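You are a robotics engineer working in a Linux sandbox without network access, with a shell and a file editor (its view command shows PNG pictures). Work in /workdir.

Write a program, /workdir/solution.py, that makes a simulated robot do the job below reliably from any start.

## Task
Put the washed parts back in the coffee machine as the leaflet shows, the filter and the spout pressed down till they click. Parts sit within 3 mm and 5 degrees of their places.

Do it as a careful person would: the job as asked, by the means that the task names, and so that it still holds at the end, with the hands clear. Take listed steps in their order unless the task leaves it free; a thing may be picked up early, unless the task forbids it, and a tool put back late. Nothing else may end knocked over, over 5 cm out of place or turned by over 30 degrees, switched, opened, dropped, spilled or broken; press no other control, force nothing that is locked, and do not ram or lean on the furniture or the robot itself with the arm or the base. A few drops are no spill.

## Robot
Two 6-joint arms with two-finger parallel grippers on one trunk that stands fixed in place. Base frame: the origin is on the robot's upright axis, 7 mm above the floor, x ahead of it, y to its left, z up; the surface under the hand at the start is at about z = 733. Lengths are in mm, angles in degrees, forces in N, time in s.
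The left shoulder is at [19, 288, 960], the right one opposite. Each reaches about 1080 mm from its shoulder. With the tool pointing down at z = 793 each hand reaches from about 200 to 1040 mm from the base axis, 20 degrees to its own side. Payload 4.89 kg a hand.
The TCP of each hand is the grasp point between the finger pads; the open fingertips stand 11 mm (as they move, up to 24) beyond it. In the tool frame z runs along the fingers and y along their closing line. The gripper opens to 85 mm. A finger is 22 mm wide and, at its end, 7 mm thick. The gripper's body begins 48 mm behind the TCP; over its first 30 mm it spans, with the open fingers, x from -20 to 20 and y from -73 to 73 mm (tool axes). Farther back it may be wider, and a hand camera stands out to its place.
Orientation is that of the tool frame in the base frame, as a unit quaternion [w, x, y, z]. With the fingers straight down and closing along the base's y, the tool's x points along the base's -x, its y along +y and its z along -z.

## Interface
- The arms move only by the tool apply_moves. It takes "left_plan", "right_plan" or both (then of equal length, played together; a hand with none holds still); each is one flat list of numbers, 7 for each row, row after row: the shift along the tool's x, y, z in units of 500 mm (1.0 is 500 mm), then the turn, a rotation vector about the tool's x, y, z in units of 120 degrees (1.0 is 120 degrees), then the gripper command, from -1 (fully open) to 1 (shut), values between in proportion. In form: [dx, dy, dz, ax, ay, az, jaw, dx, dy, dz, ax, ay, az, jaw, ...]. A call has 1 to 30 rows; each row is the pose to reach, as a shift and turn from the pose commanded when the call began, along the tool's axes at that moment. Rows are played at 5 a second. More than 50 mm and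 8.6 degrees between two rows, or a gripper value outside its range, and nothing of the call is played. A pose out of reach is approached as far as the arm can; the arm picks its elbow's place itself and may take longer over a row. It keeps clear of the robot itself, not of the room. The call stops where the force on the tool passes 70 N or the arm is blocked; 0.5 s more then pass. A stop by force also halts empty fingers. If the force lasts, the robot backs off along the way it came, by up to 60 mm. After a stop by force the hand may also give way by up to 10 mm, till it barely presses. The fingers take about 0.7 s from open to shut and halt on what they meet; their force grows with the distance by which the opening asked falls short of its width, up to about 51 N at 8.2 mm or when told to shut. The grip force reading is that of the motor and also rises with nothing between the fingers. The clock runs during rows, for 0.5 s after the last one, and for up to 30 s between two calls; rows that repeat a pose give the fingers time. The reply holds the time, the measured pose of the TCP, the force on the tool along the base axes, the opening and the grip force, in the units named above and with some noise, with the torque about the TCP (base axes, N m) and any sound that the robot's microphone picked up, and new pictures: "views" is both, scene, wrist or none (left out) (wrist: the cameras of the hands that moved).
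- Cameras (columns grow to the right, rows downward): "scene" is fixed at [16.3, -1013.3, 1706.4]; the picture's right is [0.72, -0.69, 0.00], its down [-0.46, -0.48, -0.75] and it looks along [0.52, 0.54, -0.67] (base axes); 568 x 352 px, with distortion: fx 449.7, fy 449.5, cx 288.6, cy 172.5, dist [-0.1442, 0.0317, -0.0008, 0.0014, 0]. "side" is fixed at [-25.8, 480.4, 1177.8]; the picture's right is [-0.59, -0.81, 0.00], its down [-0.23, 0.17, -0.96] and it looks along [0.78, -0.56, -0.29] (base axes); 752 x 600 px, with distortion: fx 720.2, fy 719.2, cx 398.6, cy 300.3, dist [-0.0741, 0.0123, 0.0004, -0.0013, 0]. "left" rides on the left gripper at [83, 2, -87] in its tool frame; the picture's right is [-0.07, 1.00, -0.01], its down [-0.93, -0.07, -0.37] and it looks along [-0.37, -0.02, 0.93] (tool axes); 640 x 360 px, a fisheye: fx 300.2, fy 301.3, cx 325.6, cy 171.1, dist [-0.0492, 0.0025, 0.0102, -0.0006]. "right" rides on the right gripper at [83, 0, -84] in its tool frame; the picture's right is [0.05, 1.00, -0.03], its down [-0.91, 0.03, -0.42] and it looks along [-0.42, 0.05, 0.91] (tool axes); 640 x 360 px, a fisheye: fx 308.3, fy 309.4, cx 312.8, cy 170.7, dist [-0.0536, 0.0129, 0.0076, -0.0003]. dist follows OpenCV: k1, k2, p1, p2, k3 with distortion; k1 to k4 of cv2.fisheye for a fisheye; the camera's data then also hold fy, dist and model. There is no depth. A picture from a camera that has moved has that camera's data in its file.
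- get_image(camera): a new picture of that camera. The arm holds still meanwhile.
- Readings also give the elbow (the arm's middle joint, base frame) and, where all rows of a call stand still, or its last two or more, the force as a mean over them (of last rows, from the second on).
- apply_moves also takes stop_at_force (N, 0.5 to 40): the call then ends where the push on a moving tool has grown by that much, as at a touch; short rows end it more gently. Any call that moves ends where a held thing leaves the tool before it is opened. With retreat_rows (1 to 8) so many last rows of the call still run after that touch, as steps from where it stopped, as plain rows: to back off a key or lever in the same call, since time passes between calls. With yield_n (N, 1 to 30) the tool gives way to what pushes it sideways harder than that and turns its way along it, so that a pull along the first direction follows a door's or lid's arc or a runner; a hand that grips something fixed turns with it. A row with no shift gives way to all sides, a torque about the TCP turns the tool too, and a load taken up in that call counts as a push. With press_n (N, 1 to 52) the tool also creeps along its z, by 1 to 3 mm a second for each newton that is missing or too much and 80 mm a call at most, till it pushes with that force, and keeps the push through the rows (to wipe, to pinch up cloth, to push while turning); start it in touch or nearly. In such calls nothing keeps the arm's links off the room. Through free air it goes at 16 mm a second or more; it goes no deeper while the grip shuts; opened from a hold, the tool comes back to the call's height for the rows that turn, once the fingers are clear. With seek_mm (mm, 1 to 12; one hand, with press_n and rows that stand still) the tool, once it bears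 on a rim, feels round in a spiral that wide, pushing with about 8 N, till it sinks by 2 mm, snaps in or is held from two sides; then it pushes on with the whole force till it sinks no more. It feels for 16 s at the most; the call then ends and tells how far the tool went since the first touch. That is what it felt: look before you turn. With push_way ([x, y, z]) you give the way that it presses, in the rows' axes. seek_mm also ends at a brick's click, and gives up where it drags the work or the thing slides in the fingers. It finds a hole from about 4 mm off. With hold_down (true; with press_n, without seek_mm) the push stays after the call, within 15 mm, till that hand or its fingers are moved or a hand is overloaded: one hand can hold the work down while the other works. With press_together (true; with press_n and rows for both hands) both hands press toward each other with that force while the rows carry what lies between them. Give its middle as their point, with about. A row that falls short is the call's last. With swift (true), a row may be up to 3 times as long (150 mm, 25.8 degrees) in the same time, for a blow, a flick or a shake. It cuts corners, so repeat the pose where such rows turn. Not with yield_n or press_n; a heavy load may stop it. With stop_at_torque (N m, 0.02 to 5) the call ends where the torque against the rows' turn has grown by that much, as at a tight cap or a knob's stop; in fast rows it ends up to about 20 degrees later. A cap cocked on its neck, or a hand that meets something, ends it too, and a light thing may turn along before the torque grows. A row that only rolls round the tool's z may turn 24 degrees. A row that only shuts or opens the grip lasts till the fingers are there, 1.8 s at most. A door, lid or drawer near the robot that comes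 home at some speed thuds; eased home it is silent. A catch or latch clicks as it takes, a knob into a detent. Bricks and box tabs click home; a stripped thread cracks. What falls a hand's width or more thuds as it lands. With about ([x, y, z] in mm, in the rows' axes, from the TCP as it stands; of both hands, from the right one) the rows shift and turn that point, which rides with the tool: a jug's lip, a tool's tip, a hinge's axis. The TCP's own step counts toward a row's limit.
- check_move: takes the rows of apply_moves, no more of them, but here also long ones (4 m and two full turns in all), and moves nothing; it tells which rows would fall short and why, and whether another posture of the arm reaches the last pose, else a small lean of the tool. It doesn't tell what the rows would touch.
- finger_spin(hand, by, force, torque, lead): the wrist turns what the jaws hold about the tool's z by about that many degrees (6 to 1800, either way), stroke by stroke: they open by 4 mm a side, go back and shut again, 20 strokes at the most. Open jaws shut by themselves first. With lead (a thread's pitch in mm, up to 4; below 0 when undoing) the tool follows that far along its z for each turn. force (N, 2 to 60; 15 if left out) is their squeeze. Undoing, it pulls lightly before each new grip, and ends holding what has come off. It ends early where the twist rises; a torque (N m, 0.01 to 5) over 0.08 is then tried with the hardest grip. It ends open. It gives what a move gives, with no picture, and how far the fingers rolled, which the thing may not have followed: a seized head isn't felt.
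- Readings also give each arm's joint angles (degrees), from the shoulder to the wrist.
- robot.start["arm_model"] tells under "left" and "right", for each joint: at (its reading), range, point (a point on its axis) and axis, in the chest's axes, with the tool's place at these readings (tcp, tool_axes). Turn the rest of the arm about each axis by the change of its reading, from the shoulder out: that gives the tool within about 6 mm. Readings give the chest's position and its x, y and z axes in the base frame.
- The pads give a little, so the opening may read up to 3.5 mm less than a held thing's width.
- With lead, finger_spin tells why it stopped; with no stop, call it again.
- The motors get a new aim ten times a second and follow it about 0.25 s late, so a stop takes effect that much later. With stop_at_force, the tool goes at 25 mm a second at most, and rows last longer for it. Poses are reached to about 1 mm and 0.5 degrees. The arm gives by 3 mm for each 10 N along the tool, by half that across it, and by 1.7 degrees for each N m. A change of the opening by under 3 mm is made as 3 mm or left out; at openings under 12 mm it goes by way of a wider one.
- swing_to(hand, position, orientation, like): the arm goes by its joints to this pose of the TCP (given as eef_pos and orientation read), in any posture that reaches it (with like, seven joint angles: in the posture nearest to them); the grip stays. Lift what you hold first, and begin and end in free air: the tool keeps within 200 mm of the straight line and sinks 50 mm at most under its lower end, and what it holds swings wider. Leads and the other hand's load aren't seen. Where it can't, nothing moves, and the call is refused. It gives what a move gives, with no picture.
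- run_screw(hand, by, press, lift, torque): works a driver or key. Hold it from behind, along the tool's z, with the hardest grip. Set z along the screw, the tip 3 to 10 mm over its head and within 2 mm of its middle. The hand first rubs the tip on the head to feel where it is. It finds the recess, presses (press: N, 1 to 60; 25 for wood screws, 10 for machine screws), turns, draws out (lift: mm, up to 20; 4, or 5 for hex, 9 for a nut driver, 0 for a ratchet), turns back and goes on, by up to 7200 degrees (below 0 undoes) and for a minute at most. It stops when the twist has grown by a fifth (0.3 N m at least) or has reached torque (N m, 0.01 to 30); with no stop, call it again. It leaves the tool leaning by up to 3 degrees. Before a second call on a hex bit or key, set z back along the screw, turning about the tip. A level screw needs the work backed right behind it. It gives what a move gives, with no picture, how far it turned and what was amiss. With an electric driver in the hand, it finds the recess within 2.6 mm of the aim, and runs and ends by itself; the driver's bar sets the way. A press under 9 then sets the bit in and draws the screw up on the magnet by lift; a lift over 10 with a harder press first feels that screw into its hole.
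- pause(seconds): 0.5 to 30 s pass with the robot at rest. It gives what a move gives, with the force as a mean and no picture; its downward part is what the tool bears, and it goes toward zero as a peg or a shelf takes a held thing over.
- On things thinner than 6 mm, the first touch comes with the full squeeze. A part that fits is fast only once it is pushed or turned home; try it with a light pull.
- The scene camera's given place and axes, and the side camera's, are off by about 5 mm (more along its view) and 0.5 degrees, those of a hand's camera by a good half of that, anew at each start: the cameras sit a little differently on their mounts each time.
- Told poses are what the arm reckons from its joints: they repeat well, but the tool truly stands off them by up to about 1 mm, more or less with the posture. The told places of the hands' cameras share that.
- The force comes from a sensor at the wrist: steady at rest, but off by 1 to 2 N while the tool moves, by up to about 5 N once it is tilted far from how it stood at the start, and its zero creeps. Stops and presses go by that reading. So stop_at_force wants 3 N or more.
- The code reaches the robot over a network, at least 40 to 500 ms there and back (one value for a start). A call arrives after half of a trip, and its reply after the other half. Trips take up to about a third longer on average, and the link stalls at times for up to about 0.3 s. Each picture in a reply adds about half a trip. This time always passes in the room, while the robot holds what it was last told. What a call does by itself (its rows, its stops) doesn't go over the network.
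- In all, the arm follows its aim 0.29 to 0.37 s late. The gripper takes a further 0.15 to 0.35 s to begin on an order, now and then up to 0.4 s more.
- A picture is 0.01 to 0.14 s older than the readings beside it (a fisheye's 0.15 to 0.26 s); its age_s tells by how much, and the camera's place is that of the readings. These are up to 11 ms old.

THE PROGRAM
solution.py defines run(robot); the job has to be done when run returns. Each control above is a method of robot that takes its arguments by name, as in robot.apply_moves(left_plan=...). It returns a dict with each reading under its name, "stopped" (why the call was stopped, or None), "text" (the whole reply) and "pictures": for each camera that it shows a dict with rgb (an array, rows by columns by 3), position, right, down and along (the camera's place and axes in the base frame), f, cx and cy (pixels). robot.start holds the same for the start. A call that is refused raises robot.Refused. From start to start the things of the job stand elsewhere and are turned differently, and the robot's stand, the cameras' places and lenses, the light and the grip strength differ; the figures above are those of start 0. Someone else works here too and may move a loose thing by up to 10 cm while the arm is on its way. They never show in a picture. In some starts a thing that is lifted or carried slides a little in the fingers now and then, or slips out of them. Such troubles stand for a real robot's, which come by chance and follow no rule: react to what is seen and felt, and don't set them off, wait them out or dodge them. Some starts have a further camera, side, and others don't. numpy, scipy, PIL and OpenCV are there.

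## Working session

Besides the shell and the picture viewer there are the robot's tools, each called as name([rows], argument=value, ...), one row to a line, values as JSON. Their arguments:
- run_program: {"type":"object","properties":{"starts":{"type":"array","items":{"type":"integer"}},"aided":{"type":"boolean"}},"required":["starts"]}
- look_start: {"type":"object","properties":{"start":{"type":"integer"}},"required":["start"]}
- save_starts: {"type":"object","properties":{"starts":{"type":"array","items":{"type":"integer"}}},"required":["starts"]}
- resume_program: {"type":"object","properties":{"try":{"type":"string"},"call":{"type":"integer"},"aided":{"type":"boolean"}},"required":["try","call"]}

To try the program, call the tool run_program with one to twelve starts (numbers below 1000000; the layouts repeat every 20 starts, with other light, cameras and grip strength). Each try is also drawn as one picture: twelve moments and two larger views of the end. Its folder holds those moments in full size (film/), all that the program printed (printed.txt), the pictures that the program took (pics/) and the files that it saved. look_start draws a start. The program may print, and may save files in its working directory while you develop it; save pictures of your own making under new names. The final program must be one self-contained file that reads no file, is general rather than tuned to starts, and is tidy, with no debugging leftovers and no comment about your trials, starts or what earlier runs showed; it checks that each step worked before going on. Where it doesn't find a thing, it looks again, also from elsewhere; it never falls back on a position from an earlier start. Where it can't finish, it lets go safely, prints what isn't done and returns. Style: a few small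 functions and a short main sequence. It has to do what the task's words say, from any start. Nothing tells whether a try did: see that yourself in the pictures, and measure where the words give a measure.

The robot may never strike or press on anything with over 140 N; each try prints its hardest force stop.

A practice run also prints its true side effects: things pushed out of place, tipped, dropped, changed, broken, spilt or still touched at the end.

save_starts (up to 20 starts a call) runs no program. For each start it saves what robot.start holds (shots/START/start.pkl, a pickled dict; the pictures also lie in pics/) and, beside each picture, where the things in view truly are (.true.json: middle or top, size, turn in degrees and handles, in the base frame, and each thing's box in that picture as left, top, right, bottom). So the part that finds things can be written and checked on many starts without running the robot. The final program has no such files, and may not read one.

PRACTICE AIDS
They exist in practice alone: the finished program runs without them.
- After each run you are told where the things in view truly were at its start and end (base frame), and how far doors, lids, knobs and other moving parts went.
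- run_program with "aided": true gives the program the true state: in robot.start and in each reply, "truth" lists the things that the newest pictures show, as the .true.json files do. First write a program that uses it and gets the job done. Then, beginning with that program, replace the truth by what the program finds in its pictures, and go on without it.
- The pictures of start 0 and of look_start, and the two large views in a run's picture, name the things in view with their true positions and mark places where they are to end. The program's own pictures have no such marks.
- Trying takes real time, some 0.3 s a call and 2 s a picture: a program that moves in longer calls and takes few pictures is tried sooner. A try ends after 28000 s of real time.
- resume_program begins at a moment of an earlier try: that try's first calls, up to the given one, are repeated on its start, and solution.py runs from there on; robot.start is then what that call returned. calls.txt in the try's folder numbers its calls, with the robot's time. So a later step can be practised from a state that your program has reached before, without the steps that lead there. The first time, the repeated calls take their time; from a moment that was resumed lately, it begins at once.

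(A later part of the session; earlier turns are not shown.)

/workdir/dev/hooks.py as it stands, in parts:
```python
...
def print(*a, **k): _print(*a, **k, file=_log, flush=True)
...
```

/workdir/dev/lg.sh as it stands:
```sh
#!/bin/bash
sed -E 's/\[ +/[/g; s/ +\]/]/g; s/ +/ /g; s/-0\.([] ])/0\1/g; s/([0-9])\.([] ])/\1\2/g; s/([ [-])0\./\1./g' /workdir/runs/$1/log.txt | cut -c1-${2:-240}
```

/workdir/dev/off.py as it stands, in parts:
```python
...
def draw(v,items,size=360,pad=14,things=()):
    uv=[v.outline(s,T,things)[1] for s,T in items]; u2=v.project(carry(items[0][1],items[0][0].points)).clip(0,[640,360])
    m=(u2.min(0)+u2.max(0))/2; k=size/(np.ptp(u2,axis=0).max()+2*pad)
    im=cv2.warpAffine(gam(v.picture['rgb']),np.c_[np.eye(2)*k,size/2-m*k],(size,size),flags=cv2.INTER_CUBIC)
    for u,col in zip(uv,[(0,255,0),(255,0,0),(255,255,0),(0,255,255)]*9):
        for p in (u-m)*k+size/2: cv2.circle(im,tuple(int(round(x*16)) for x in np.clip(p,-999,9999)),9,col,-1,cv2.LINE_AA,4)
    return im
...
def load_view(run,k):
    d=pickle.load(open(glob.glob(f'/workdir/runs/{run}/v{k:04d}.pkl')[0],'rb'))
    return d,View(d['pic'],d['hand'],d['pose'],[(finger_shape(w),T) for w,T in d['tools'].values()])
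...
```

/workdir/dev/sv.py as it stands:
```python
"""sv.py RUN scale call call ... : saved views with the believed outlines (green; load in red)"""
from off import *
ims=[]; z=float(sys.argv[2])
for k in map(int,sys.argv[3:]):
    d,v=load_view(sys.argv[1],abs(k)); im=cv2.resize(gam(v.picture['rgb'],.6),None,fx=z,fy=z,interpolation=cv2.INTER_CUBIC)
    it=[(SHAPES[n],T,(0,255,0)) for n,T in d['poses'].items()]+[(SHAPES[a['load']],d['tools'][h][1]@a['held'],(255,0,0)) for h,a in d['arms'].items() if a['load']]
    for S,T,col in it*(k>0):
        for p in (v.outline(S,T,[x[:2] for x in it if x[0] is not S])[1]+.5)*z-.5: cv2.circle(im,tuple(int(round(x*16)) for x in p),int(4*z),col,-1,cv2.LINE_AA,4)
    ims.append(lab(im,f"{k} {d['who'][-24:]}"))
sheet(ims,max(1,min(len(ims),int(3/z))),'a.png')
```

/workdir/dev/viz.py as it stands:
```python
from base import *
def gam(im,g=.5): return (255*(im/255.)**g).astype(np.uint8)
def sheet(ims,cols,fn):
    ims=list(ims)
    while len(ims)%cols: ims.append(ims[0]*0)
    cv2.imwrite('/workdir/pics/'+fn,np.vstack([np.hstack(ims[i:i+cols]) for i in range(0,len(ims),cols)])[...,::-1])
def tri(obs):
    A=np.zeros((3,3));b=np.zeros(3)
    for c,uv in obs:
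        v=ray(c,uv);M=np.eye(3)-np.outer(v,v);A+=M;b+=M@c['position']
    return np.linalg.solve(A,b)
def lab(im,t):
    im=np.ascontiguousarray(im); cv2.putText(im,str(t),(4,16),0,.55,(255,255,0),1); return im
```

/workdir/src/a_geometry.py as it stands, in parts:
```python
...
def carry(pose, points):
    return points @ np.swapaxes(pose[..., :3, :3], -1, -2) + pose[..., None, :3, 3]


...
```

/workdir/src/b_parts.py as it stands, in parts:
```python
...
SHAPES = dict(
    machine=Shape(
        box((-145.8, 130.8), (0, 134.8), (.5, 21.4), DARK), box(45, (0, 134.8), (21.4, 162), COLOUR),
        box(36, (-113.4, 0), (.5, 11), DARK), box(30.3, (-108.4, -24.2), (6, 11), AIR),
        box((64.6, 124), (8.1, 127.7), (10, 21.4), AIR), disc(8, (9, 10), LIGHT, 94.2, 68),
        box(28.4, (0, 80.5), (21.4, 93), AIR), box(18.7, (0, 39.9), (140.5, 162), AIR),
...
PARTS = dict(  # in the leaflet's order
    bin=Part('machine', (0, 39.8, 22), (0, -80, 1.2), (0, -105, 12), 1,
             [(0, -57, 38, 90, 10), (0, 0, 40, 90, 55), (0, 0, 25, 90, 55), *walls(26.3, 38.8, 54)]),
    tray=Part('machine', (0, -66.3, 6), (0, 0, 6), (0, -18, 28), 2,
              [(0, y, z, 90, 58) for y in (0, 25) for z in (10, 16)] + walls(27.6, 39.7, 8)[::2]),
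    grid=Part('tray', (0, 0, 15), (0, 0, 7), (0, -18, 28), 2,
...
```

```bash
cd /workdir && for s in 4 5; do echo == $s; dev/lg.sh 018_start$s 200 | grep -v 'hand \[0 0 0 0 0 0\]' | sed -E 's/mouth \[[^]]*\]//; s/seat \[[^]]*\]//; s/it sank and bears again.*/S/; s/tilt 0\/0//' | awk '/^ goal/{next} {print}'; done
```

```text
== 4
survey ERR [.8 -.1 .5]  counter 739.3 missing set()
#38 t105 bin left w10 tilt 10>10 [876 31 761]
  in [-.2 1.1 .7 0 -.3 .3]
 seen [1.1 .2 1.4 -.2 -.1 -.2] like .29 .53
#61 t191 tray right w58 tilt 0>0 [771 13 745]
  in [0 -1 -.1 -.1 0 .2]
 seen [.1 -.4 -.6 -.1 -.4 -.1] like .62 .69
#85 t257 grid right w58 tilt 0>0 [771 13 760]
 #95 ERR [-.8 1.1 -.4]  hand [-.2 0 0 0 0 0]  like .71
  in [-.4 -.3 1.1 .1 .1 .1]
 seen [0 .1 .1 .1 .2 .3] like .86 .86
#108 t321 tank right w3 tilt 10>10 [919 -58 749]
 #118 ERR [-.6 1.3 -2.1]  hand [-1.4 0 1.9 .3 .2 -.4]  like .53
 #121 ERR [-.7 1.3 -1.6]  hand [0 -.2 0 .1 0 0]  like .55
  in [.4 1.2 7.9 .4 0 .3] SEEK [-1 2.5 -.3 -.6 -1.1 1.1] 
 seen [-.2 -.2 .7 -.6 -.1 .4] like .48 .49
#131 t393 filter right w34 tilt 30>60 [790 -185 739]
 #142 ERR [-.3 .4 -1.7] #146 t436 filter right w13 tilt 20>20 [919 -58 752]
 #159 ERR [2.9 .3 .1]  hand [0 -.1 0 0 0 0]  like .57
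  in [-.1 .3 2.5 .2 .1 .3] SEEK [-.8 .6 1 0 .6 -.4] 
 seen [.6 .3 .8 .1 -.1 0] like .65 .69
 [#172 heard: snap]
 [#173 stopped in row 3 (right hand): the force on the tool passed]
 pressed .6442202356337248
#174 t530 tank_lid right w58 tilt 10>10 [919 -58 867]
 #184 ERR [1.1 .2 -3] tilt 1/0 hand [-2 -.1 2.9 -.1 -1 -.1]  like .62
 #187 ERR [.4 .1 -2.3] tilt 0/1 hand [0 .1 0 0 0 0]  like .69
  in [-.4 1.3 -.8 .5 0 -.2]
 seen [-.6 .1 -.7 -.1 .6 -.2] like .68 .72
#196 t583 jug left w70 tilt 10>10 [887 137 761]
 #207 ERR [1 -.1 1.2] tilt 1/0 hand [.8 .2 -1.3 .1 -.8 -.2]  like .76
 #210 ERR [.9 .2 .7]  hand [.1 -.2 0 0 0 -.1]  like .72
  in [.2 .2 1.6 .1 -.2 -.1]
 seen [-.3 .3 .3 .1 -.1 -.2] like .82 .83
#219 t643 whisk left w12 tilt 10>10 [887 137 765]
  in [.1 -.5 .1 -.1 0 .2]
 seen [.2 .6 -.3 .1 -.1 0] like .39 .40
#241 t700 frother_lid left w22 tilt 0>0 [887 137 836]
  in [-.8 .1 -.5 0 .2 -.3]
 seen [-.3 -.1 -1.8 .2 -.1 0] like .56 .68
#263 t754 holder left w6 tilt 30>30 [921 38 872]
 #273 ERR [1.3 .9 -.2]  hand [0 -.1 0 0 0 0]  like .59
 #276 ERR [.9 .6 .4]  hand [0 -.1 0 0 0 0]  like .66
  in [.5 .1 -.8 .1 -.3 -.1]
 seen [-.9 -.4 -1 .1 .1 .4] like .62 .69
 search #286 spout [651.1 90.3 760.3] up [0 0 1] ERR [1.1 .3 .3] 
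#296 t844 spout left w36 tilt 0>0 [825 22 860]
the spout is not where it was
 search #303 spout [651.4 90.7 760.3] up [0 0 1] ERR [1.4 .7 .3] 
#313 t896 spout left w36 tilt 0>0 [825 22 860]
the spout is not where it was
 search #320 spout [651.4 90.4 760.3] up [0 0 1] ERR [1.4 .4 .3] 
#330 t949 spout left w36 tilt 0>0 [825 22 860]
the spout is not where it was
 search #337 spout [651.3 90.3 760.3] up [0 0 1] ERR [1.3 .3 .3] 
#347 t1001 spout left w36 tilt 0>0 [825 22 860]
the spout is not where it was
 search #354 spout [649.5 90.4 760.3] up [0 0 1] ERR [-.5 .4 .3] 
#364 t1054 spout left w36 tilt 0>0 [825 22 860]
 [#373 heard: thud]
 [#373 stopped in row 4 (left hand): the held thing left the tool;]
the spout is not where it was
 search #373 spout [901.8 535.8 760.3] up [0 0 -1] ERR [-9.1 -586.1 -694.3] tilt 180/92
#412 t1185 spout left w36 tilt 0>0 [730 266 781]
the spout is not where it was
GIVEN UP the spout is not where it was
calls 457 sim 1337.6 real 1042 in calls 914
== 5
survey ERR [.4 -.3 -1.1]  counter 742.6 missing set()
#37 t102 bin left w55 tilt 0>0 [884 108 743]
 [#47 stopped in row 5 (left hand): the held thing left the tool;]
the bin is not where it was
 search #47 bin [957.3 324.6 776.6] up [0 0 1] ERR [-.8 0 -1.4] 
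#57 t179 bin left w55 tilt 0>0 [887 111 743]
 #67 ERR [1 2.9 -.7] tilt 0/1#71 t225 bin left w10 tilt 10>10 [861 -58 765]
  in [-.5 1.5 1.8 0 0 -.2]
 seen [-.3 -.2 1.6 -.2 .6 -.4] like .30 .71
#94 t288 tray right w58 tilt 0>0 [800 29 749]
 #106 ERR [1.1 -2.5 -.8] tilt 1/0 hand [-1 .8 -.3 -.1 -.8 0]  like .41
  in [.3 -.8 3.9 .2 -.2 -.3] SEEK [2.1 -3.2 .2 -.9 .5 -.6] : S
 seen [.6 .6 2.1 -.3 -.2 .2] like .45 .55
#119 t360 grid left w58 tilt 0>0 [800 29 764]
 #130 ERR [-1 -.7 -1.8]  hand [.1 .1 0 0 0 0]  like .69
  in [.4 -.3 .8 0 0 0]
 seen [-.4 .3 .4 .4 .1 0] like .80 .81
#143 t427 tank right w3 tilt 0>0 [799 -135 753]
 #154 ERR [0 1.7 -1.4]  hand [0 -.1 0 .1 0 0]  like .58
 #157 ERR [1.1 1.4 -1.4]  hand [.1 0 0 .1 0 0]  like .60
  in [-.2 .6 -.1 0 .1 -.2]
the right arm was held up
#163 t481 tank right w3 tilt 0>0 [799 -135 753]
the right arm was held up
#164 t484 tank right w3 tilt 0>0 [799 -135 753]
the tank is not where it was
 search #170 tank [954.5 512.8 771.6] up [-1 0 0] ERR [44.4 -61 662.3] tilt 90/0
GIVEN UP no way to take the tank to its seat
GIVEN UP no way to take the filter to its seat
GIVEN UP no way to take the tank_lid to its seat
#212 t619 jug left w70 tilt 0>0 [890 107 743]
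 [#222 stopped in row 11 (left hand): the held thing left the tool;]
the jug is not where it was
 search #222 jug [811.9 179.1 770.6] up [.4 -.9 0] ERR [-1.6 .8 .1] tilt 90/90
#232 t685 jug left w5 tilt 71>20 [890 107 743]
 #242 ERR [-1.2 2.3 -1.2] tilt 1/2#246 t733 jug right w5 tilt 20>20 [962 -23 765]
 #257 ERR [.4 2.8 -.9] tilt 1/1 hand [.2 .6 -.7 -1.2 .2 .7]  like .73
 #260 ERR [.3 2.6 -.9]  hand [.1 .1 0 0 0 0]  like .70
  in [.4 -.1 8.6 0 -.2 .1] SEEK [-3.7 3.9 .9 .5 0 .5] : S
 seen [-4.7 .1 .1 -.7 1.1 .4] like .30 .54
#270 t800 whisk left w12 tilt 40>40 [962 -23 768]
  in [-.2 .1 14.2 -.4 0 -.1] SEEK [1.4 -4.5 -.9 -.1 .2 .6] S
 seen [-3 1.9 -.2 -.1 .7 0] like .32 .43
#295 t880 frother_lid right w22 tilt 20>20 [962 -23 839]
 #306 ERR [-1.9 .9 -1.8] tilt 2/0 hand [-2.1 .4 3.1 -.4 2.5 .2]  like .38
  in [-.4 -.2 5.3 0 .1 .1] SEEK [-3.9 -1 2.7 .2 .3 -.4] 
 seen [-1.3 -.5 .9 -.1 -.2 0] like .37 .42
#319 t960 holder right w6 tilt 30>30 [887 -95 876]
 #329 ERR [-1.2 .7 -1.9] tilt 1/1 hand [2.4 .2 4.2 -.2 -.9 .2]  like .68
 #332 ERR [-.4 .1 -1.6] tilt 1/1 hand [0 -.1 0 0 0 0]  like .68
  in [.3 .1 28.5 -.3 -.2 .2] SEEK [-.6 .5 28.4 -.1 0 -.7] 
  in [-.3 .3 28.4 0 .2 -.3] SEEK [-1.2 .4 28.3 -.1 .1 -.7] 
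  in [-.4 0 28.2 0 .2 -.1] SEEK [-1.3 .1 28.2 -.2 0 -.7] 
the holder does not go in
 #357 ERR [-1.8 0 -1.7] tilt 0/1#361 t1095 holder right w6 tilt 30>30 [887 -95 876]
 #371 ERR [-1.4 .3 -2.3] tilt 1/1 hand [-.3 .4 1.3 -.3 .7 .4]  like .66
  in [.3 .4 28.5 .1 -.1 -.2] SEEK [-.2 .8 28.5 -.4 .2 -.8] 
 #383 ERR [-1.2 .9 -1.4] tilt 0/1 hand [-.1 0 0 0 0 0]  like .65
  in [-.2 -.5 28.5 -.4 .1 .2] SEEK [-.3 .8 28.4 -.4 .1 -.8] 
  in [.3 .6 28.4 .1 .1 -.2] SEEK [-.8 .1 28 -.2 .1 -1] 
the holder does not go in
 #399 ERR [-3 0 -3.1] tilt 2/2#403 t1226 holder right w6 tilt 30>30 [887 -95 876]
 [#412 stopped in row 9 (right hand): the held thing left the tool;]
the holder is not where it was
 search #412 holder [865.3 167.7 761.6] up [0 -1 0] ERR [.4 1.4 -.7] tilt 90/90
#423 t1278 holder left w38 tilt 0>0 [835 292 762]
 #433 ERR [-.6 .8 .9] tilt 90/90#437 t1321 holder left w38 tilt 50>40 [803 -287 743]
the holder is not where it was
 search #444 holder [835.4 317.3 761.6] up [0 -1 0] ERR [-.6 1.4 .3] tilt 90/90
#454 t1364 holder left w38 tilt 50>40 [803 -287 743]
the holder is not where it was
 search #461 holder [836 317.2 761.6] up [0 -1 0] ERR [0 1.4 .2] tilt 90/90
#471 t1414 holder left w38 tilt 50>40 [803 -287 743]
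the holder is not where it was
 search #478 holder [835.7 317.3 761.6] up [0 -1 0] ERR [-.3 1.4 .3] tilt 90/90
GIVEN UP holder
 search #488 spout [663.4 285.8 760.6] up [1 0 0] ERR [-1.4 .2 2] tilt 90/90
GIVEN UP no way to take the spout to its seat
calls 500 sim 1504.5 real 1319 in calls 1201
```

```bash
cd /workdir && cat > dev/rp.sh <<'E'
#!/bin/bash
awk -v a=$2 -v b=$3 '$1>=a && $1<=b' /workdir/runs/$1/replies.txt | sed -E "s/ \([0-9.]+\)//; s/stop_at_force/saf/; s/\{'views': 'wrist'\}//; s/\((left|right) hand\)//; s/the force on the tool changed.*/guard/; s/'push_way': \[[^]]*\]//; s/[{}',]//g; s/; the commanded.*//" | cut -c1-${4:-200}
E
chmod +x dev/rp.sh; dev/rp.sh 018_start0 53 61; dev/rp.sh 018_start0 219 225; echo; dev/rp.sh 018_start5 159 170; echo; dev/rp.sh 018_start4 170 174; dev/rp.sh 018_start4 297 303;  dev/rp.sh 018_start4 365 374; grep -n "^223\b" runs/018_start0/calls.txt | cut -c1-300
```

```text
53 167.5 install/seat/slide saf: 7 [766.2 -103.6 819.6] F [0.0 1.2 -0.5] w 9.9 elbow 51.3
54 171.7 install/seat/slide saf: 7 [793.6 -108.1 820.2] F [-5.3 1.1 -1.2] w 9.9 elbow 42.4
55 173.8 seat/release/grip  [793.6 -108.1 820.1] F [0.5 0.9 -0.4] w 16.8 elbow 42.5
56 177.2 seat/release/slide saf: 20 [785.7 -106.6 874.2] F [0.7 0.7 -0.5] w 16.8 elbow 42.3
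57 178.6 _v/view/picture  [785.7 -106.6 874.1] F [0.7 0.6 -0.2] w 16.8 elbow 42.3
58 183.4 view_from/travel/follow  [804.6 -46.2 900.2] F [0.4 -0.7 -0.7] w 16.8 elbow 69.8
59 185.5 _v/view/picture  [804.6 -46.2 900.3] F [0.4 -0.6 -0.4] w 84.8 elbow 69.8
60 191.7 view_from/travel/follow  [762.1 -182.1 985.1] F [1.9 1.2 1.7] w 84.8 elbow 17.1 left hand out of reach approached as far as the arm can: row 26 (row 26: the arm would meet the robots body; sh
61 193.5 travel/travel/follow  [764.1 -178.5 986.7] F [1.7 0.9 1.9] w 84.8 elbow 17.7 left hand out of reach approached as far as the arm can: row 2 (row 2: the arm would meet the robots body; short b
219 618.2 install/seat/slide saf: 7 [856.8 -241.1 868.1] F [-0.6 0.7 1.1] w 2.8 elbow 56.5 stopped in row 12 : guard
220 619.9 seat/release/grip  [856.8 -241.1 868.2] F [0.0 0.4 0.7] w 12.0 elbow 56.5
221 623.5 seat/release/slide saf: 20 [857.1 -241.1 922.9] F [-0.5 0.6 -0.5] w 12.0 elbow 52.4
222 624.9 _v/view/picture  [857.0 -241.1 922.9] F [-0.3 0.5 -0.6] w 12.0 elbow 52.4
223 632.4 view_from/travel/follow  [857.9 -253.1 881.1] F [-1.3 -5.5 28.8] w 14.8 elbow 60.8
224 638.9 pick/travel/follow  [857.3 -237.2 909.7] F [0.1 1.0 0.3] w 18.8 elbow 51.1
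225 640.8 pick/travel/follow  [857.0 -241.3 923.1] F [0.0 0.9 0.1] w 18.8 elbow 51.8

159 468.8 install/seat/slide saf: 7 [777.5 -151.3 878.4] F [0.2 0.4 1.1] w 2.9 elbow 69.2 stopped in row 10 : guard
160 470.8 seat/release/grip  [777.5 -151.3 878.4] F [0.1 0.7 0.4] w 12.0 elbow 69.2
161 474.4 seat/release/slide saf: 20 [777.3 -151.6 933.2] F [0.6 0.0 0.0] w 12.0 elbow 65.4
162 475.9 _v/view/picture  [777.3 -151.5 933.1] F [0.4 0.4 -0.5] w 12.0 elbow 65.4
163 480.9 view_from/travel/follow  [765.8 -153.9 884.8] F [-4.9 -7.7 34.7] w 18.8 elbow 106.3
164 484.5 pick/travel/follow  [779.2 -147.7 916.9] F [1.0 0.5 0.1] w 28.3 elbow 63.3
165 486.4 pick/travel/follow  [777.9 -150.9 933.5] F [0.2 0.1 -0.5] w 28.3 elbow 65.0
166 487.8 _v/view/picture  [777.9 -150.9 933.5] F [0.3 0.4 -0.4] w 28.3 elbow 65.0
167 490.2 install/pick/slide saf: 8 [783.2 -153.6 914.3] F [0.7 0.5 0.3] w 28.3 elbow 65.7
168 492.8 install/pick/slide saf: 6 [783.0 -152.4 882.8] F [0.4 0.0 -0.3] w 28.3 elbow 67.4 stopped in row 9 : guard
169 495.0 install/pick/grip  [783.5 -152.3 884.5] F [0.6 0.2 4.2] w 31.2 elbow 67.3
170 498.6 install/pick/slide saf: 30 [782.9 -153.0 937.3] F [0.3 0.2 -0.2] w 28.3 elbow 63.4

170 517.1 push/travel/follow  [924.2 -57.1 911.6] F [0.3 0.3 -0.2] w 0.0 elbow 32.0
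171 519.3 install/push/slide saf: 8 [923.4 -56.9 891.4] F [0.4 0.1 -0.1] w 0.0 elbow 34.3
172 526.0 install/push/slide saf: 40 [923.2 -56.2 886.9] F [-2.4 -0.6 36.5] w 0.0 elbow 35.3 heard: snap
173 528.0 install/push/slide saf: 40 [924.5 -56.1 887.2] F [-4.8 -1.3 10.0] w 0.0 elbow 34.8 stops so far: 1 the hardest at 75 N stopped in row 3 : the force on the tool passed its limit at 75 N (the 
174 530.1 install/push/slide saf: 30 [924.6 -57.1 908.2] F [0.7 -0.5 -0.2] w 0.0 elbow 32.1 stops so far: 1 the hardest at 75 N
297 855.8 pick/travel/follow  [650.6 82.8 837.9] F [-0.8 0.6 -0.9] w 52.1 elbow 89.7 stops so far: 1 the hardest at 75 N
298 857.2 _v/view/picture  [650.6 82.8 837.9] F [-0.9 0.8 -0.9] w 52.1 elbow 89.7 stops so far: 1 the hardest at 75 N
299 859.2 install/pick/slide saf: 8 [653.4 83.4 819.1] F [0.0 0.5 0.1] w 52.1 elbow 90.0 stops so far: 1 the hardest at 75 N
300 862.0 install/pick/slide saf: 6 [654.0 83.4 782.5] F [-0.7 0.4 -0.8] w 52.1 elbow 91.2 stops so far: 1 the hardest at 75 N
301 863.4 _v/view/picture  [654.0 83.3 782.6] F [-0.5 0.3 -0.8] w 52.1 elbow 91.2 stops so far: 1 the hardest at 75 N
302 865.0 install/pick/grip  [654.0 83.4 782.6] F [-0.6 0.4 -0.8] w 52.1 elbow 91.2 stops so far: 1 the hardest at 75 N
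303 868.4 install/pick/slide saf: 30 [653.6 83.1 838.2] F [0.1 0.0 -0.9] w 52.1 elbow 89.5 stops so far: 1 the hardest at 75 N
365 1065.1 pick/travel/follow  [649.4 83.7 838.8] F [-1.0 0.9 -0.6] w 52.1 elbow 90.4 stops so far: 1 the hardest at 75 N
366 1066.4 _v/view/picture  [649.4 83.8 838.8] F [-0.8 0.4 -0.4] w 52.1 elbow 90.4 stops so far: 1 the hardest at 75 N
367 1068.7 install/pick/slide saf: 8 [649.3 83.6 818.8] F [-0.6 0.1 -0.6] w 52.1 elbow 90.7 stops so far: 1 the hardest at 75 N
368 1071.5 install/pick/slide saf: 6 [648.8 83.1 783.2] F [-0.4 0.4 0.0] w 52.1 elbow 91.7 stops so far: 1 the hardest at 75 N
369 1072.8 _v/view/picture  [648.8 83.1 783.2] F [-0.6 0.7 0.1] w 52.1 elbow 91.7 stops so far: 1 the hardest at 75 N
370 1074.3 install/pick/slide saf: 8 [648.2 84.3 783.1] F [-0.8 0.5 -0.7] w 52.1 elbow 91.9 stops so far: 1 the hardest at 75 N
371 1076.4 install/pick/grip  [648.4 85.1 783.6] F [-1.0 0.0 -0.4] w 36.3 elbow 91.9 stops so far: 1 the hardest at 75 N
372 1078.6 install/pick/slide saf: 20 [648.8 84.8 808.0] F [-1.2 -0.6 -1.1] w 36.3 elbow 91.3 stops so far: 1 the hardest at 75 N
373 1080.1 seat/travel/follow  [651.2 83.6 869.5] F [-1.2 0.4 -0.4] w 6.3 elbow 88.4 heard: thud stops so far: 1 the hardest at 75 N stopped in row 4 : the held thing left the tool
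374 1084.9 view_from/travel/follow  [680.6 87.6 959.9] F [-0.1 0.4 -0.5] w 0.0 elbow 45.2 stops so far: 1 the hardest at 75 N
223:223 632.4 s apply_moves
```

```bash
cd /workdir && grep "^60 " runs/018_start0/replies.txt | cut -c100-600; cd dev; ls ../runs/018_start4/v037* ../runs/018_start4/v038*; python3 sv.py 018_start4 1 298 301 -301 375 377 379
```

```text
1 left hand out of reach, approached as far as the arm can: row 26 (row 26: the arm would meet the robot's body; short by 6.0 mm and 3.0 degrees)
../runs/018_start4/v0375.pkl
../runs/018_start4/v0377.pkl
../runs/018_start4/v0379.pkl
../runs/018_start4/v0381.pkl
../runs/018_start4/v0383.pkl
../runs/018_start4/v0385.pkl
../runs/018_start4/v0387.pkl
../runs/018_start4/v0389.pkl
```

View /workdir/pics/a.png

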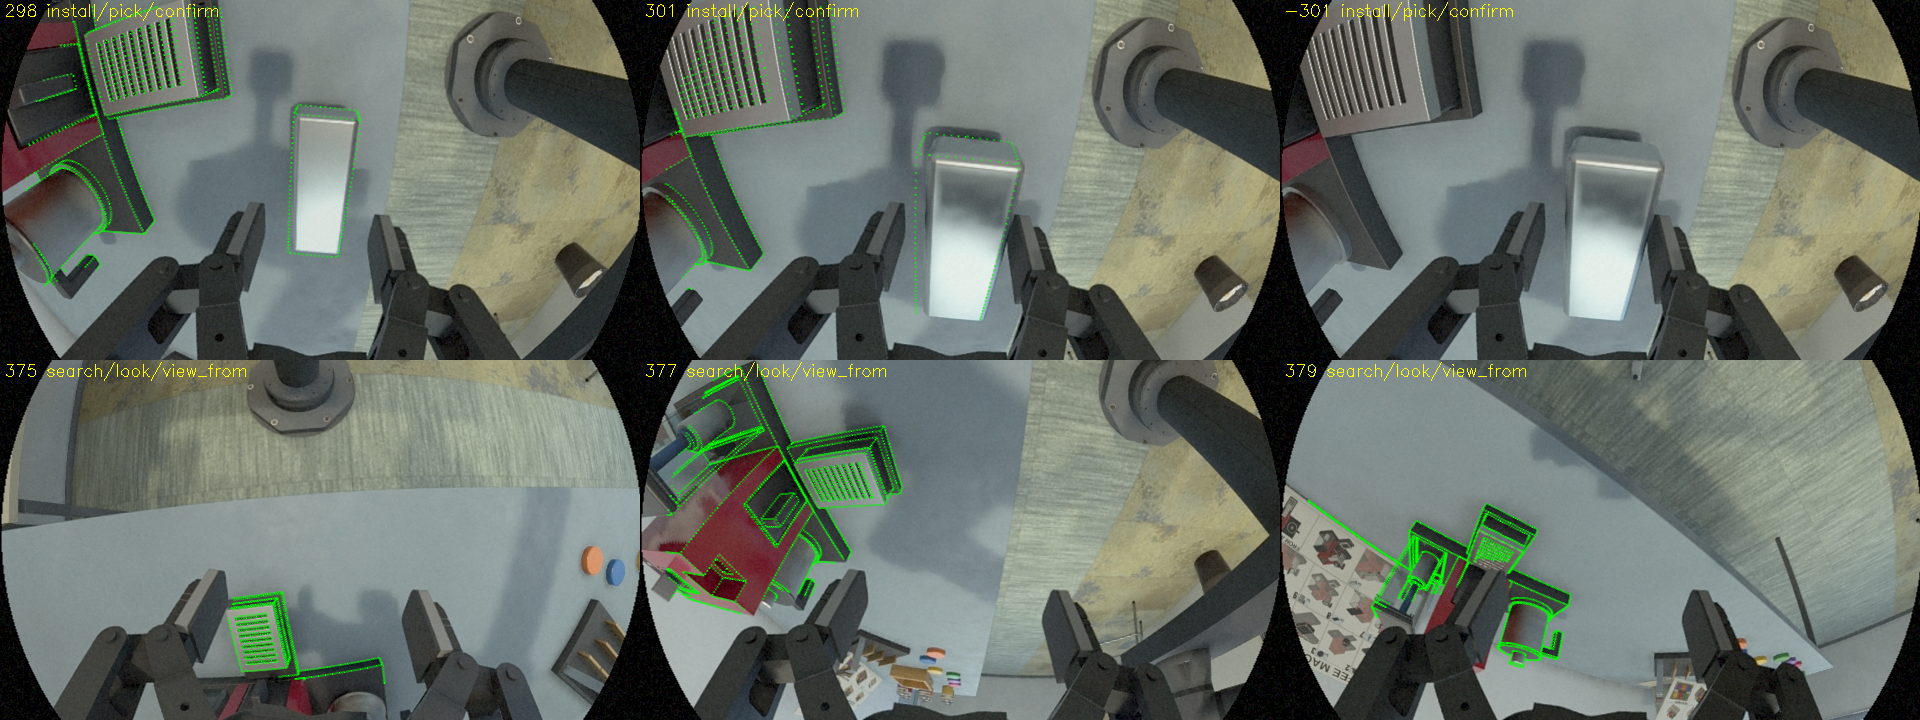

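```bash
cd /workdir
cd dev; cat > ds.py <<'E'
"""index of saved views"""
from off import *
import os
def index(pat,who):
    out=[]
    for f in sorted(glob.glob(f'/workdir/runs/{pat}/v*.pkl')):
        d=pickle.load(open(f,'rb'))
        if d['who'].endswith(who): out.append((f.split('/')[-2],int(f[-8:-4]),d['arms'][d['hand']]['load']))
    return out
E
python3 - <<'E'
from ds import *
I=index('018_start6','track'); ims=[]
for n in PARTS:
    r,k,_=[i for i in I if i[2]==n][-1]; d,v=load_view(r,k); a=d['arms'][d['hand']]
    ims.append(lab(draw(v,[(SHAPES[n],d['tools'][d['hand']][1]@a['held'])],480,20),n))
sheet(ims,4,'a.png')
E
```

```text
(no output)
```

View /workdir/pics/a.png

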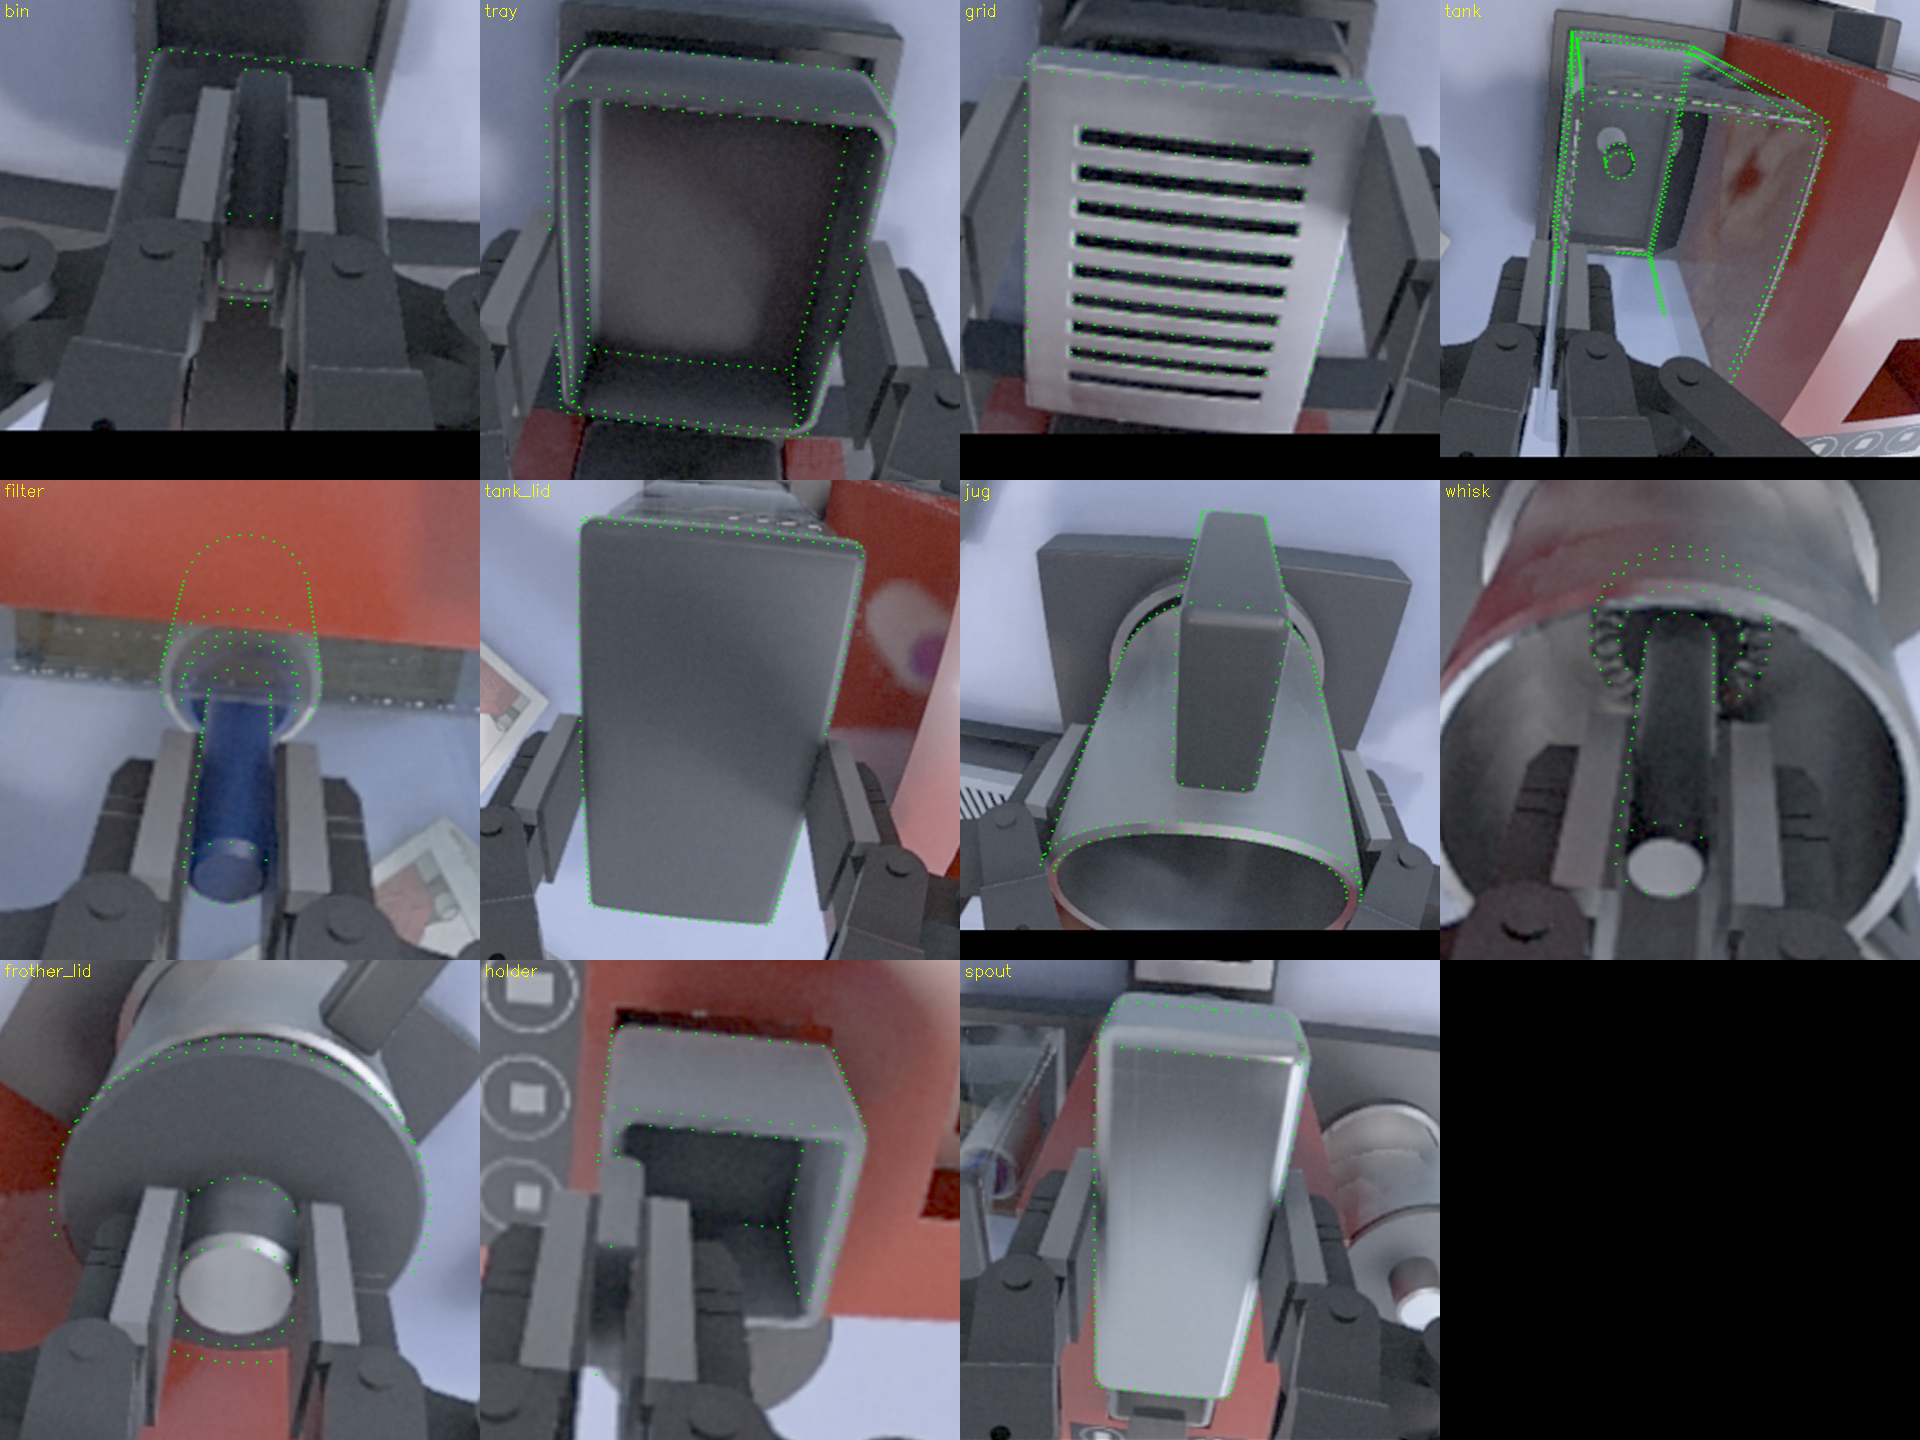

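```bash
cd /workdir/dev; cat > sl.py <<'E'
from ds import *
for run in sorted(glob.glob('/workdir/runs/'+sys.argv[1])):
    ref=None; o=[]
    for f in sorted(glob.glob(run+'/v*.pkl')):
        d=pickle.load(open(f,'rb')); T=d['tools'][d['hand']][1]; n=d['arms'][d['hand']]['load']
        if d['who'].endswith('confirm'): ref=d
        elif d['who'].endswith('track') and ref:
            t0,t1=ref['truth'][NAMES[n]],d['truth'][NAMES[n]]; held=d['arms'][d['hand']]['held']
            e=np.array(t1['centre'])-carry(T@held,SHAPES[n].centre)[0]
            raw=carry(inv(T),np.array(t1['centre']))[0]-carry(inv(ref['tools'][d['hand']][1]),np.array(t0['centre']))[0]
            if norm(e)>2.2 or 1<t1['tilt']<80: print(run[-10:],f[-8:-4],n,'tool',(e@T[:3,:3]).round(1),'dz %.1f'%e[2],'raw',raw.round(1),'tilt',t1['tilt'])
            else: o.append(e@T[:3,:3])
            ref=None
    print(len(o),np.mean(o,0),np.std(o,0))
E
python3 sl.py '018*'; ./lg.sh 018_start6 200 | grep -v 'hand \[' | sed -E 's/mouth \[[^]]*\]//; s/seat \[[^]]*\]//; s/it sank and bears again.*/S/; s/tilt 0\/0//' | tr '\n' '|' | cut -c1-3000
```

```text
018_start0 0048 bin tool [ 2.5  0.1 -0.7] dz 0.2 raw [ 2.3  0.4 -0.4] tilt 0
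018_start0 0073 bin tool [4.3 0.  7.2] dz -8.0 raw [3.  0.7 5.1] tilt 8
018_start0 0086 bin tool [4.9 0.  7.1] dz -8.0 raw [4.9 1.  5.5] tilt 9
018_start0 0099 bin tool [5.5 0.8 7.6] dz -8.6 raw [ 3.9 -1.7  5.2] tilt 9
018_start0 0112 bin tool [ 4.6 -0.4  8.9] dz -9.7 raw [3.9 1.4 7.5] tilt 10
018_start0 0125 bin tool [ 5.7 -0.5  7.2] dz -8.3 raw [ 5.1 -3.5  5.9] tilt 9
018_start0 0139 tray tool [0.9 0.5 4.7] dz -4.7 raw [0.6 0.9 3.8] tilt 0
018_start0 0182 grid tool [-3.2 -0.4 -0.7] dz 0.7 raw [ 0.1 -0.6 -0. ] tilt 0
018_start0 0214 tank tool [ 2.1  0.7 -0.3] dz 0.3 raw [ 1.5  0.4 -0.2] tilt 0
018_start0 0234 tank tool [ 2.2 -0.4 -0.6] dz 0.6 raw [1.5 0.2 1.1] tilt 0
018_start0 0307 filter tool [ 2.   0.4 -2. ] dz 2.7 raw [ 0.6  0.5 -0.5] tilt 0
018_start0 0348 tank_lid tool [-0.4 -0.   4.4] dz -4.4 raw [ 0.  -1.2  5.4] tilt 0
018_start0 0446 holder tool [ 0.5 -0.5  3.3] dz -3.3 raw [ 0.5 -0.2  3.8] tilt 1
8 [ 0.57 -0.1  -0.5 ] [0.86 0.45 0.44]
018_start4 0156 filter tool [-3.2 -0.   0.7] dz 0.5 raw [ 0.1 -0.9 -0.9] tilt 0
018_start4 0184 tank_lid tool [-2.6  1.   0. ] dz 0.4 raw [-0.4 -0.8  1.1] tilt 0
9 [ 0.53  0.05 -0.36] [0.96 0.59 0.27]
018_start5 0067 bin tool [ 2.9  1.  -0.6] dz 0.6 raw [ 3.3  1.8 -0.4] tilt 1
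018_start5 0130 grid tool [ 0.8  1.  -1.8] dz 1.8 raw [-0.6  0.2  0.3] tilt 0
018_start5 0154 tank tool [ 1.8 -0.1 -1.4] dz 1.4 raw [ 0.8 -0.7 -1.8] tilt 0
018_start5 0242 jug tool [-0.   0.4 -1.5] dz 1.4 raw [-1.7  1.4  0.1] tilt 2
018_start5 0257 jug tool [ 0.6 -1.1 -2. ] dz 2.1 raw [ 0.2  0.5 -0.8] tilt 1
018_start5 0329 holder tool [2.  1.  2.1] dz -2.8 raw [1.7 2.1 3.8] tilt 1
6 [ 0.17  0.45 -0.69] [1.07 0.7  0.96]
018_start6 0050 bin tool [3.1 0.1 0.3] dz 0.2 raw [2.3 0.5 0.2] tilt 0
018_start6 0064 bin tool [ 3.1  1.4 -0.2] dz -0.3 raw [ 0.1  1.9 -0.1] tilt 0
018_start6 0312 jug tool [ 2.3 -0.3 -0.8] dz 0.4 raw [ 1.6 -0.4  0.4] tilt 0
018_start6 0358 frother_lid tool [ 0.3 -0.5  4.1] dz -4.1 raw [0.9 1.3 4.2] tilt 1
018_start6 0381 holder tool [-0.8 -0.4  4.2] dz -4.2 raw [-2.5  0.3  5.3] tilt 0
018_start6 0413 spout tool [3.5 1.4 2.2] dz -2.2 raw [0.8 2.2 2.6] tilt 2
10 [0.9  0.24 0.05] [0.84 0.55 0.25]
survey ERR [.7 -.1 .3]  counter 735.1 missing set()|#39 t117 bin right w55 tilt 10>10 [730 -748 735]| #50 ERR [-1.1 3 -.1] tilt 1/0#54 t181 bin right w10 tilt 10>10 [747 -504 757]|  in [.6 1.8 1.2 0 0 -.1]| seen [.8 -.2 1.1 -.8 -.3 -.2] like .29 .61| goal ERR [.1 1 .1] |#78 t245 tray right w58 tilt 0>0 [642 -511 741]|the tray is not where it was| search #80 tray [518.1 -802.5 746.1] up [0 0 1] ERR [-.9 1.2 .1] |#90 t281 tray right w58 tilt 0>0 [642 -511 741]| [#100 stopped in row 5 (right hand): the held thing left the tool;]|the tray is not where it was| search #100 tray [531.8 -786.4 746.1] up [0 0 1] ERR [-1.4 .8 .1] |#110 t331 tray right w58 tilt 0>0 [642 -511 741]|  in [-.1 -.3 -.2 .1 .1 .1]| seen [-.8 -.5 -.3 -.2 .7 .2] like .65 .68| goal ERR [1.2 .5 .1] |#132 t385 grid right w58 tilt 10>10 [642 -511 756]|  in [.3 .3 3.3 0 -.2 -.1] SEEK [1.7 .9 2.7 .8 .5 1.3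] : S| seen [-.5 -.2 .1 0 .2 .3] like .78 .82| goal ERR [1.2 .5 -1.4] |#156 t450 tank right w3 tilt 0>0 [782 -597 745]|  in [0 .6 0 .1 .1 .1]|the right arm was held up|#176 t501 tank right w3 tilt 0>0 [782 -597 745]|the right arm was held up|#177 t504 tank right w3 tilt 0>0 [782 -597 745]|  in [1.3 .6 0 .1 -.4 0]|the right arm was held up|#196 t542 tank right w3 tilt 0>0 [782 -597 745]|the right arm was held up|#197 t546 tank right w3 tilt 0>0 [782 -597 745]|  in [.3 .6 0 .1 0 .2]|the right arm was held up|#216 t584 tank right w3 tilt 0>0 [782 -597 745]|the right arm was held up|#217 t588 tank right w3 tilt 0>0 [782 -597 745]|  in [.7 .4 -.2 .1 -.2 0]|the right arm was held up|GIVEN UP tank|#236 t626 filter right w34 tilt 30>60 [505 -635 735]|the right arm was held up|#237 t631 filter right w34 tilt 30>60 [505 -635 735]| #247 ERR [1.1 1.2 -.9] tilt 1/0#251 t663 filter right w13 tilt 0>0 [782 -597 748]|  in [.4 .4 2.3 0 0 .2] SEEK [.3 .1 1.4 -.3 -.1 -.5] | seen [.2 -.6 1.2 -.1 .1 0] like .58 .73| goal ERR [.7 .7 -2.1] | [#278 heard: snap]| pressed 1.1778041736852174|#279 t757 tank_lid right w58 tilt 0>0 [782 -597 863]|  in [-.4 -.9 -1.3 -.5 -.2 -.2]| seen [.2 -.1 0 -.2 .4 -.4] like .70 .72| goal ERR [.5 .6 -1.6] |#302 t816 jug right w70 tilt 10>10 [769 -400 757]|  in [.2 0 1.3 -.1 -.4 .2]| seen [.1 -.2 .1 .1 -.3 -.1] like .82 .83| goal ERR [1.3 .8 .1] |#325 t875 whisk right w12 tilt 0>0 [769 -400 761]|  in [-.1 -.2 13.3 .2 0 .5] SEEK [-.2 .5 .3 0 .1 .4] : S| seen [-.7 1.8 -.3 .2 -.1 0] like .31 .42| goal ERR [1.6 -1.1 -.4] |#348 t932 frother_lid right w22 tilt 0>0 [769 -400 831]|  in [.1 -.4 1.3 0 -.2 .2]| seen [1.4 -.3 -.7 0 .3 0] like .61 .74| goal ERR [-1.2 1.1 -.6] tilt 0/1|#371 t987 holder right w6 tilt 0>0 [793 -501 868]|  in [.1 -.5 -1.3 -.2 0 .4]| seen [.1 -.4 -.9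 0 .1 .4] like .68 .74| goal ERR [.4 .5 1.1] | search #393 spout [924.3 -360.2 756.1] up [0 0 1] ERR [-2.3 .4 .1] |#403 t1073 spout right w36 tilt 0>0 [696 -508 856]|  in [.1 .2 16.6 .4 -.1 .1] SEEK [.1 4 -2.8 2.7 -.2 -.1] : S| seen [.9 .8 -1.5 1.3 -.4 .2] like .60 .72| goal ERR [.7 .5 -.4] tilt 0/2| [#431 heard: snap]| p
```

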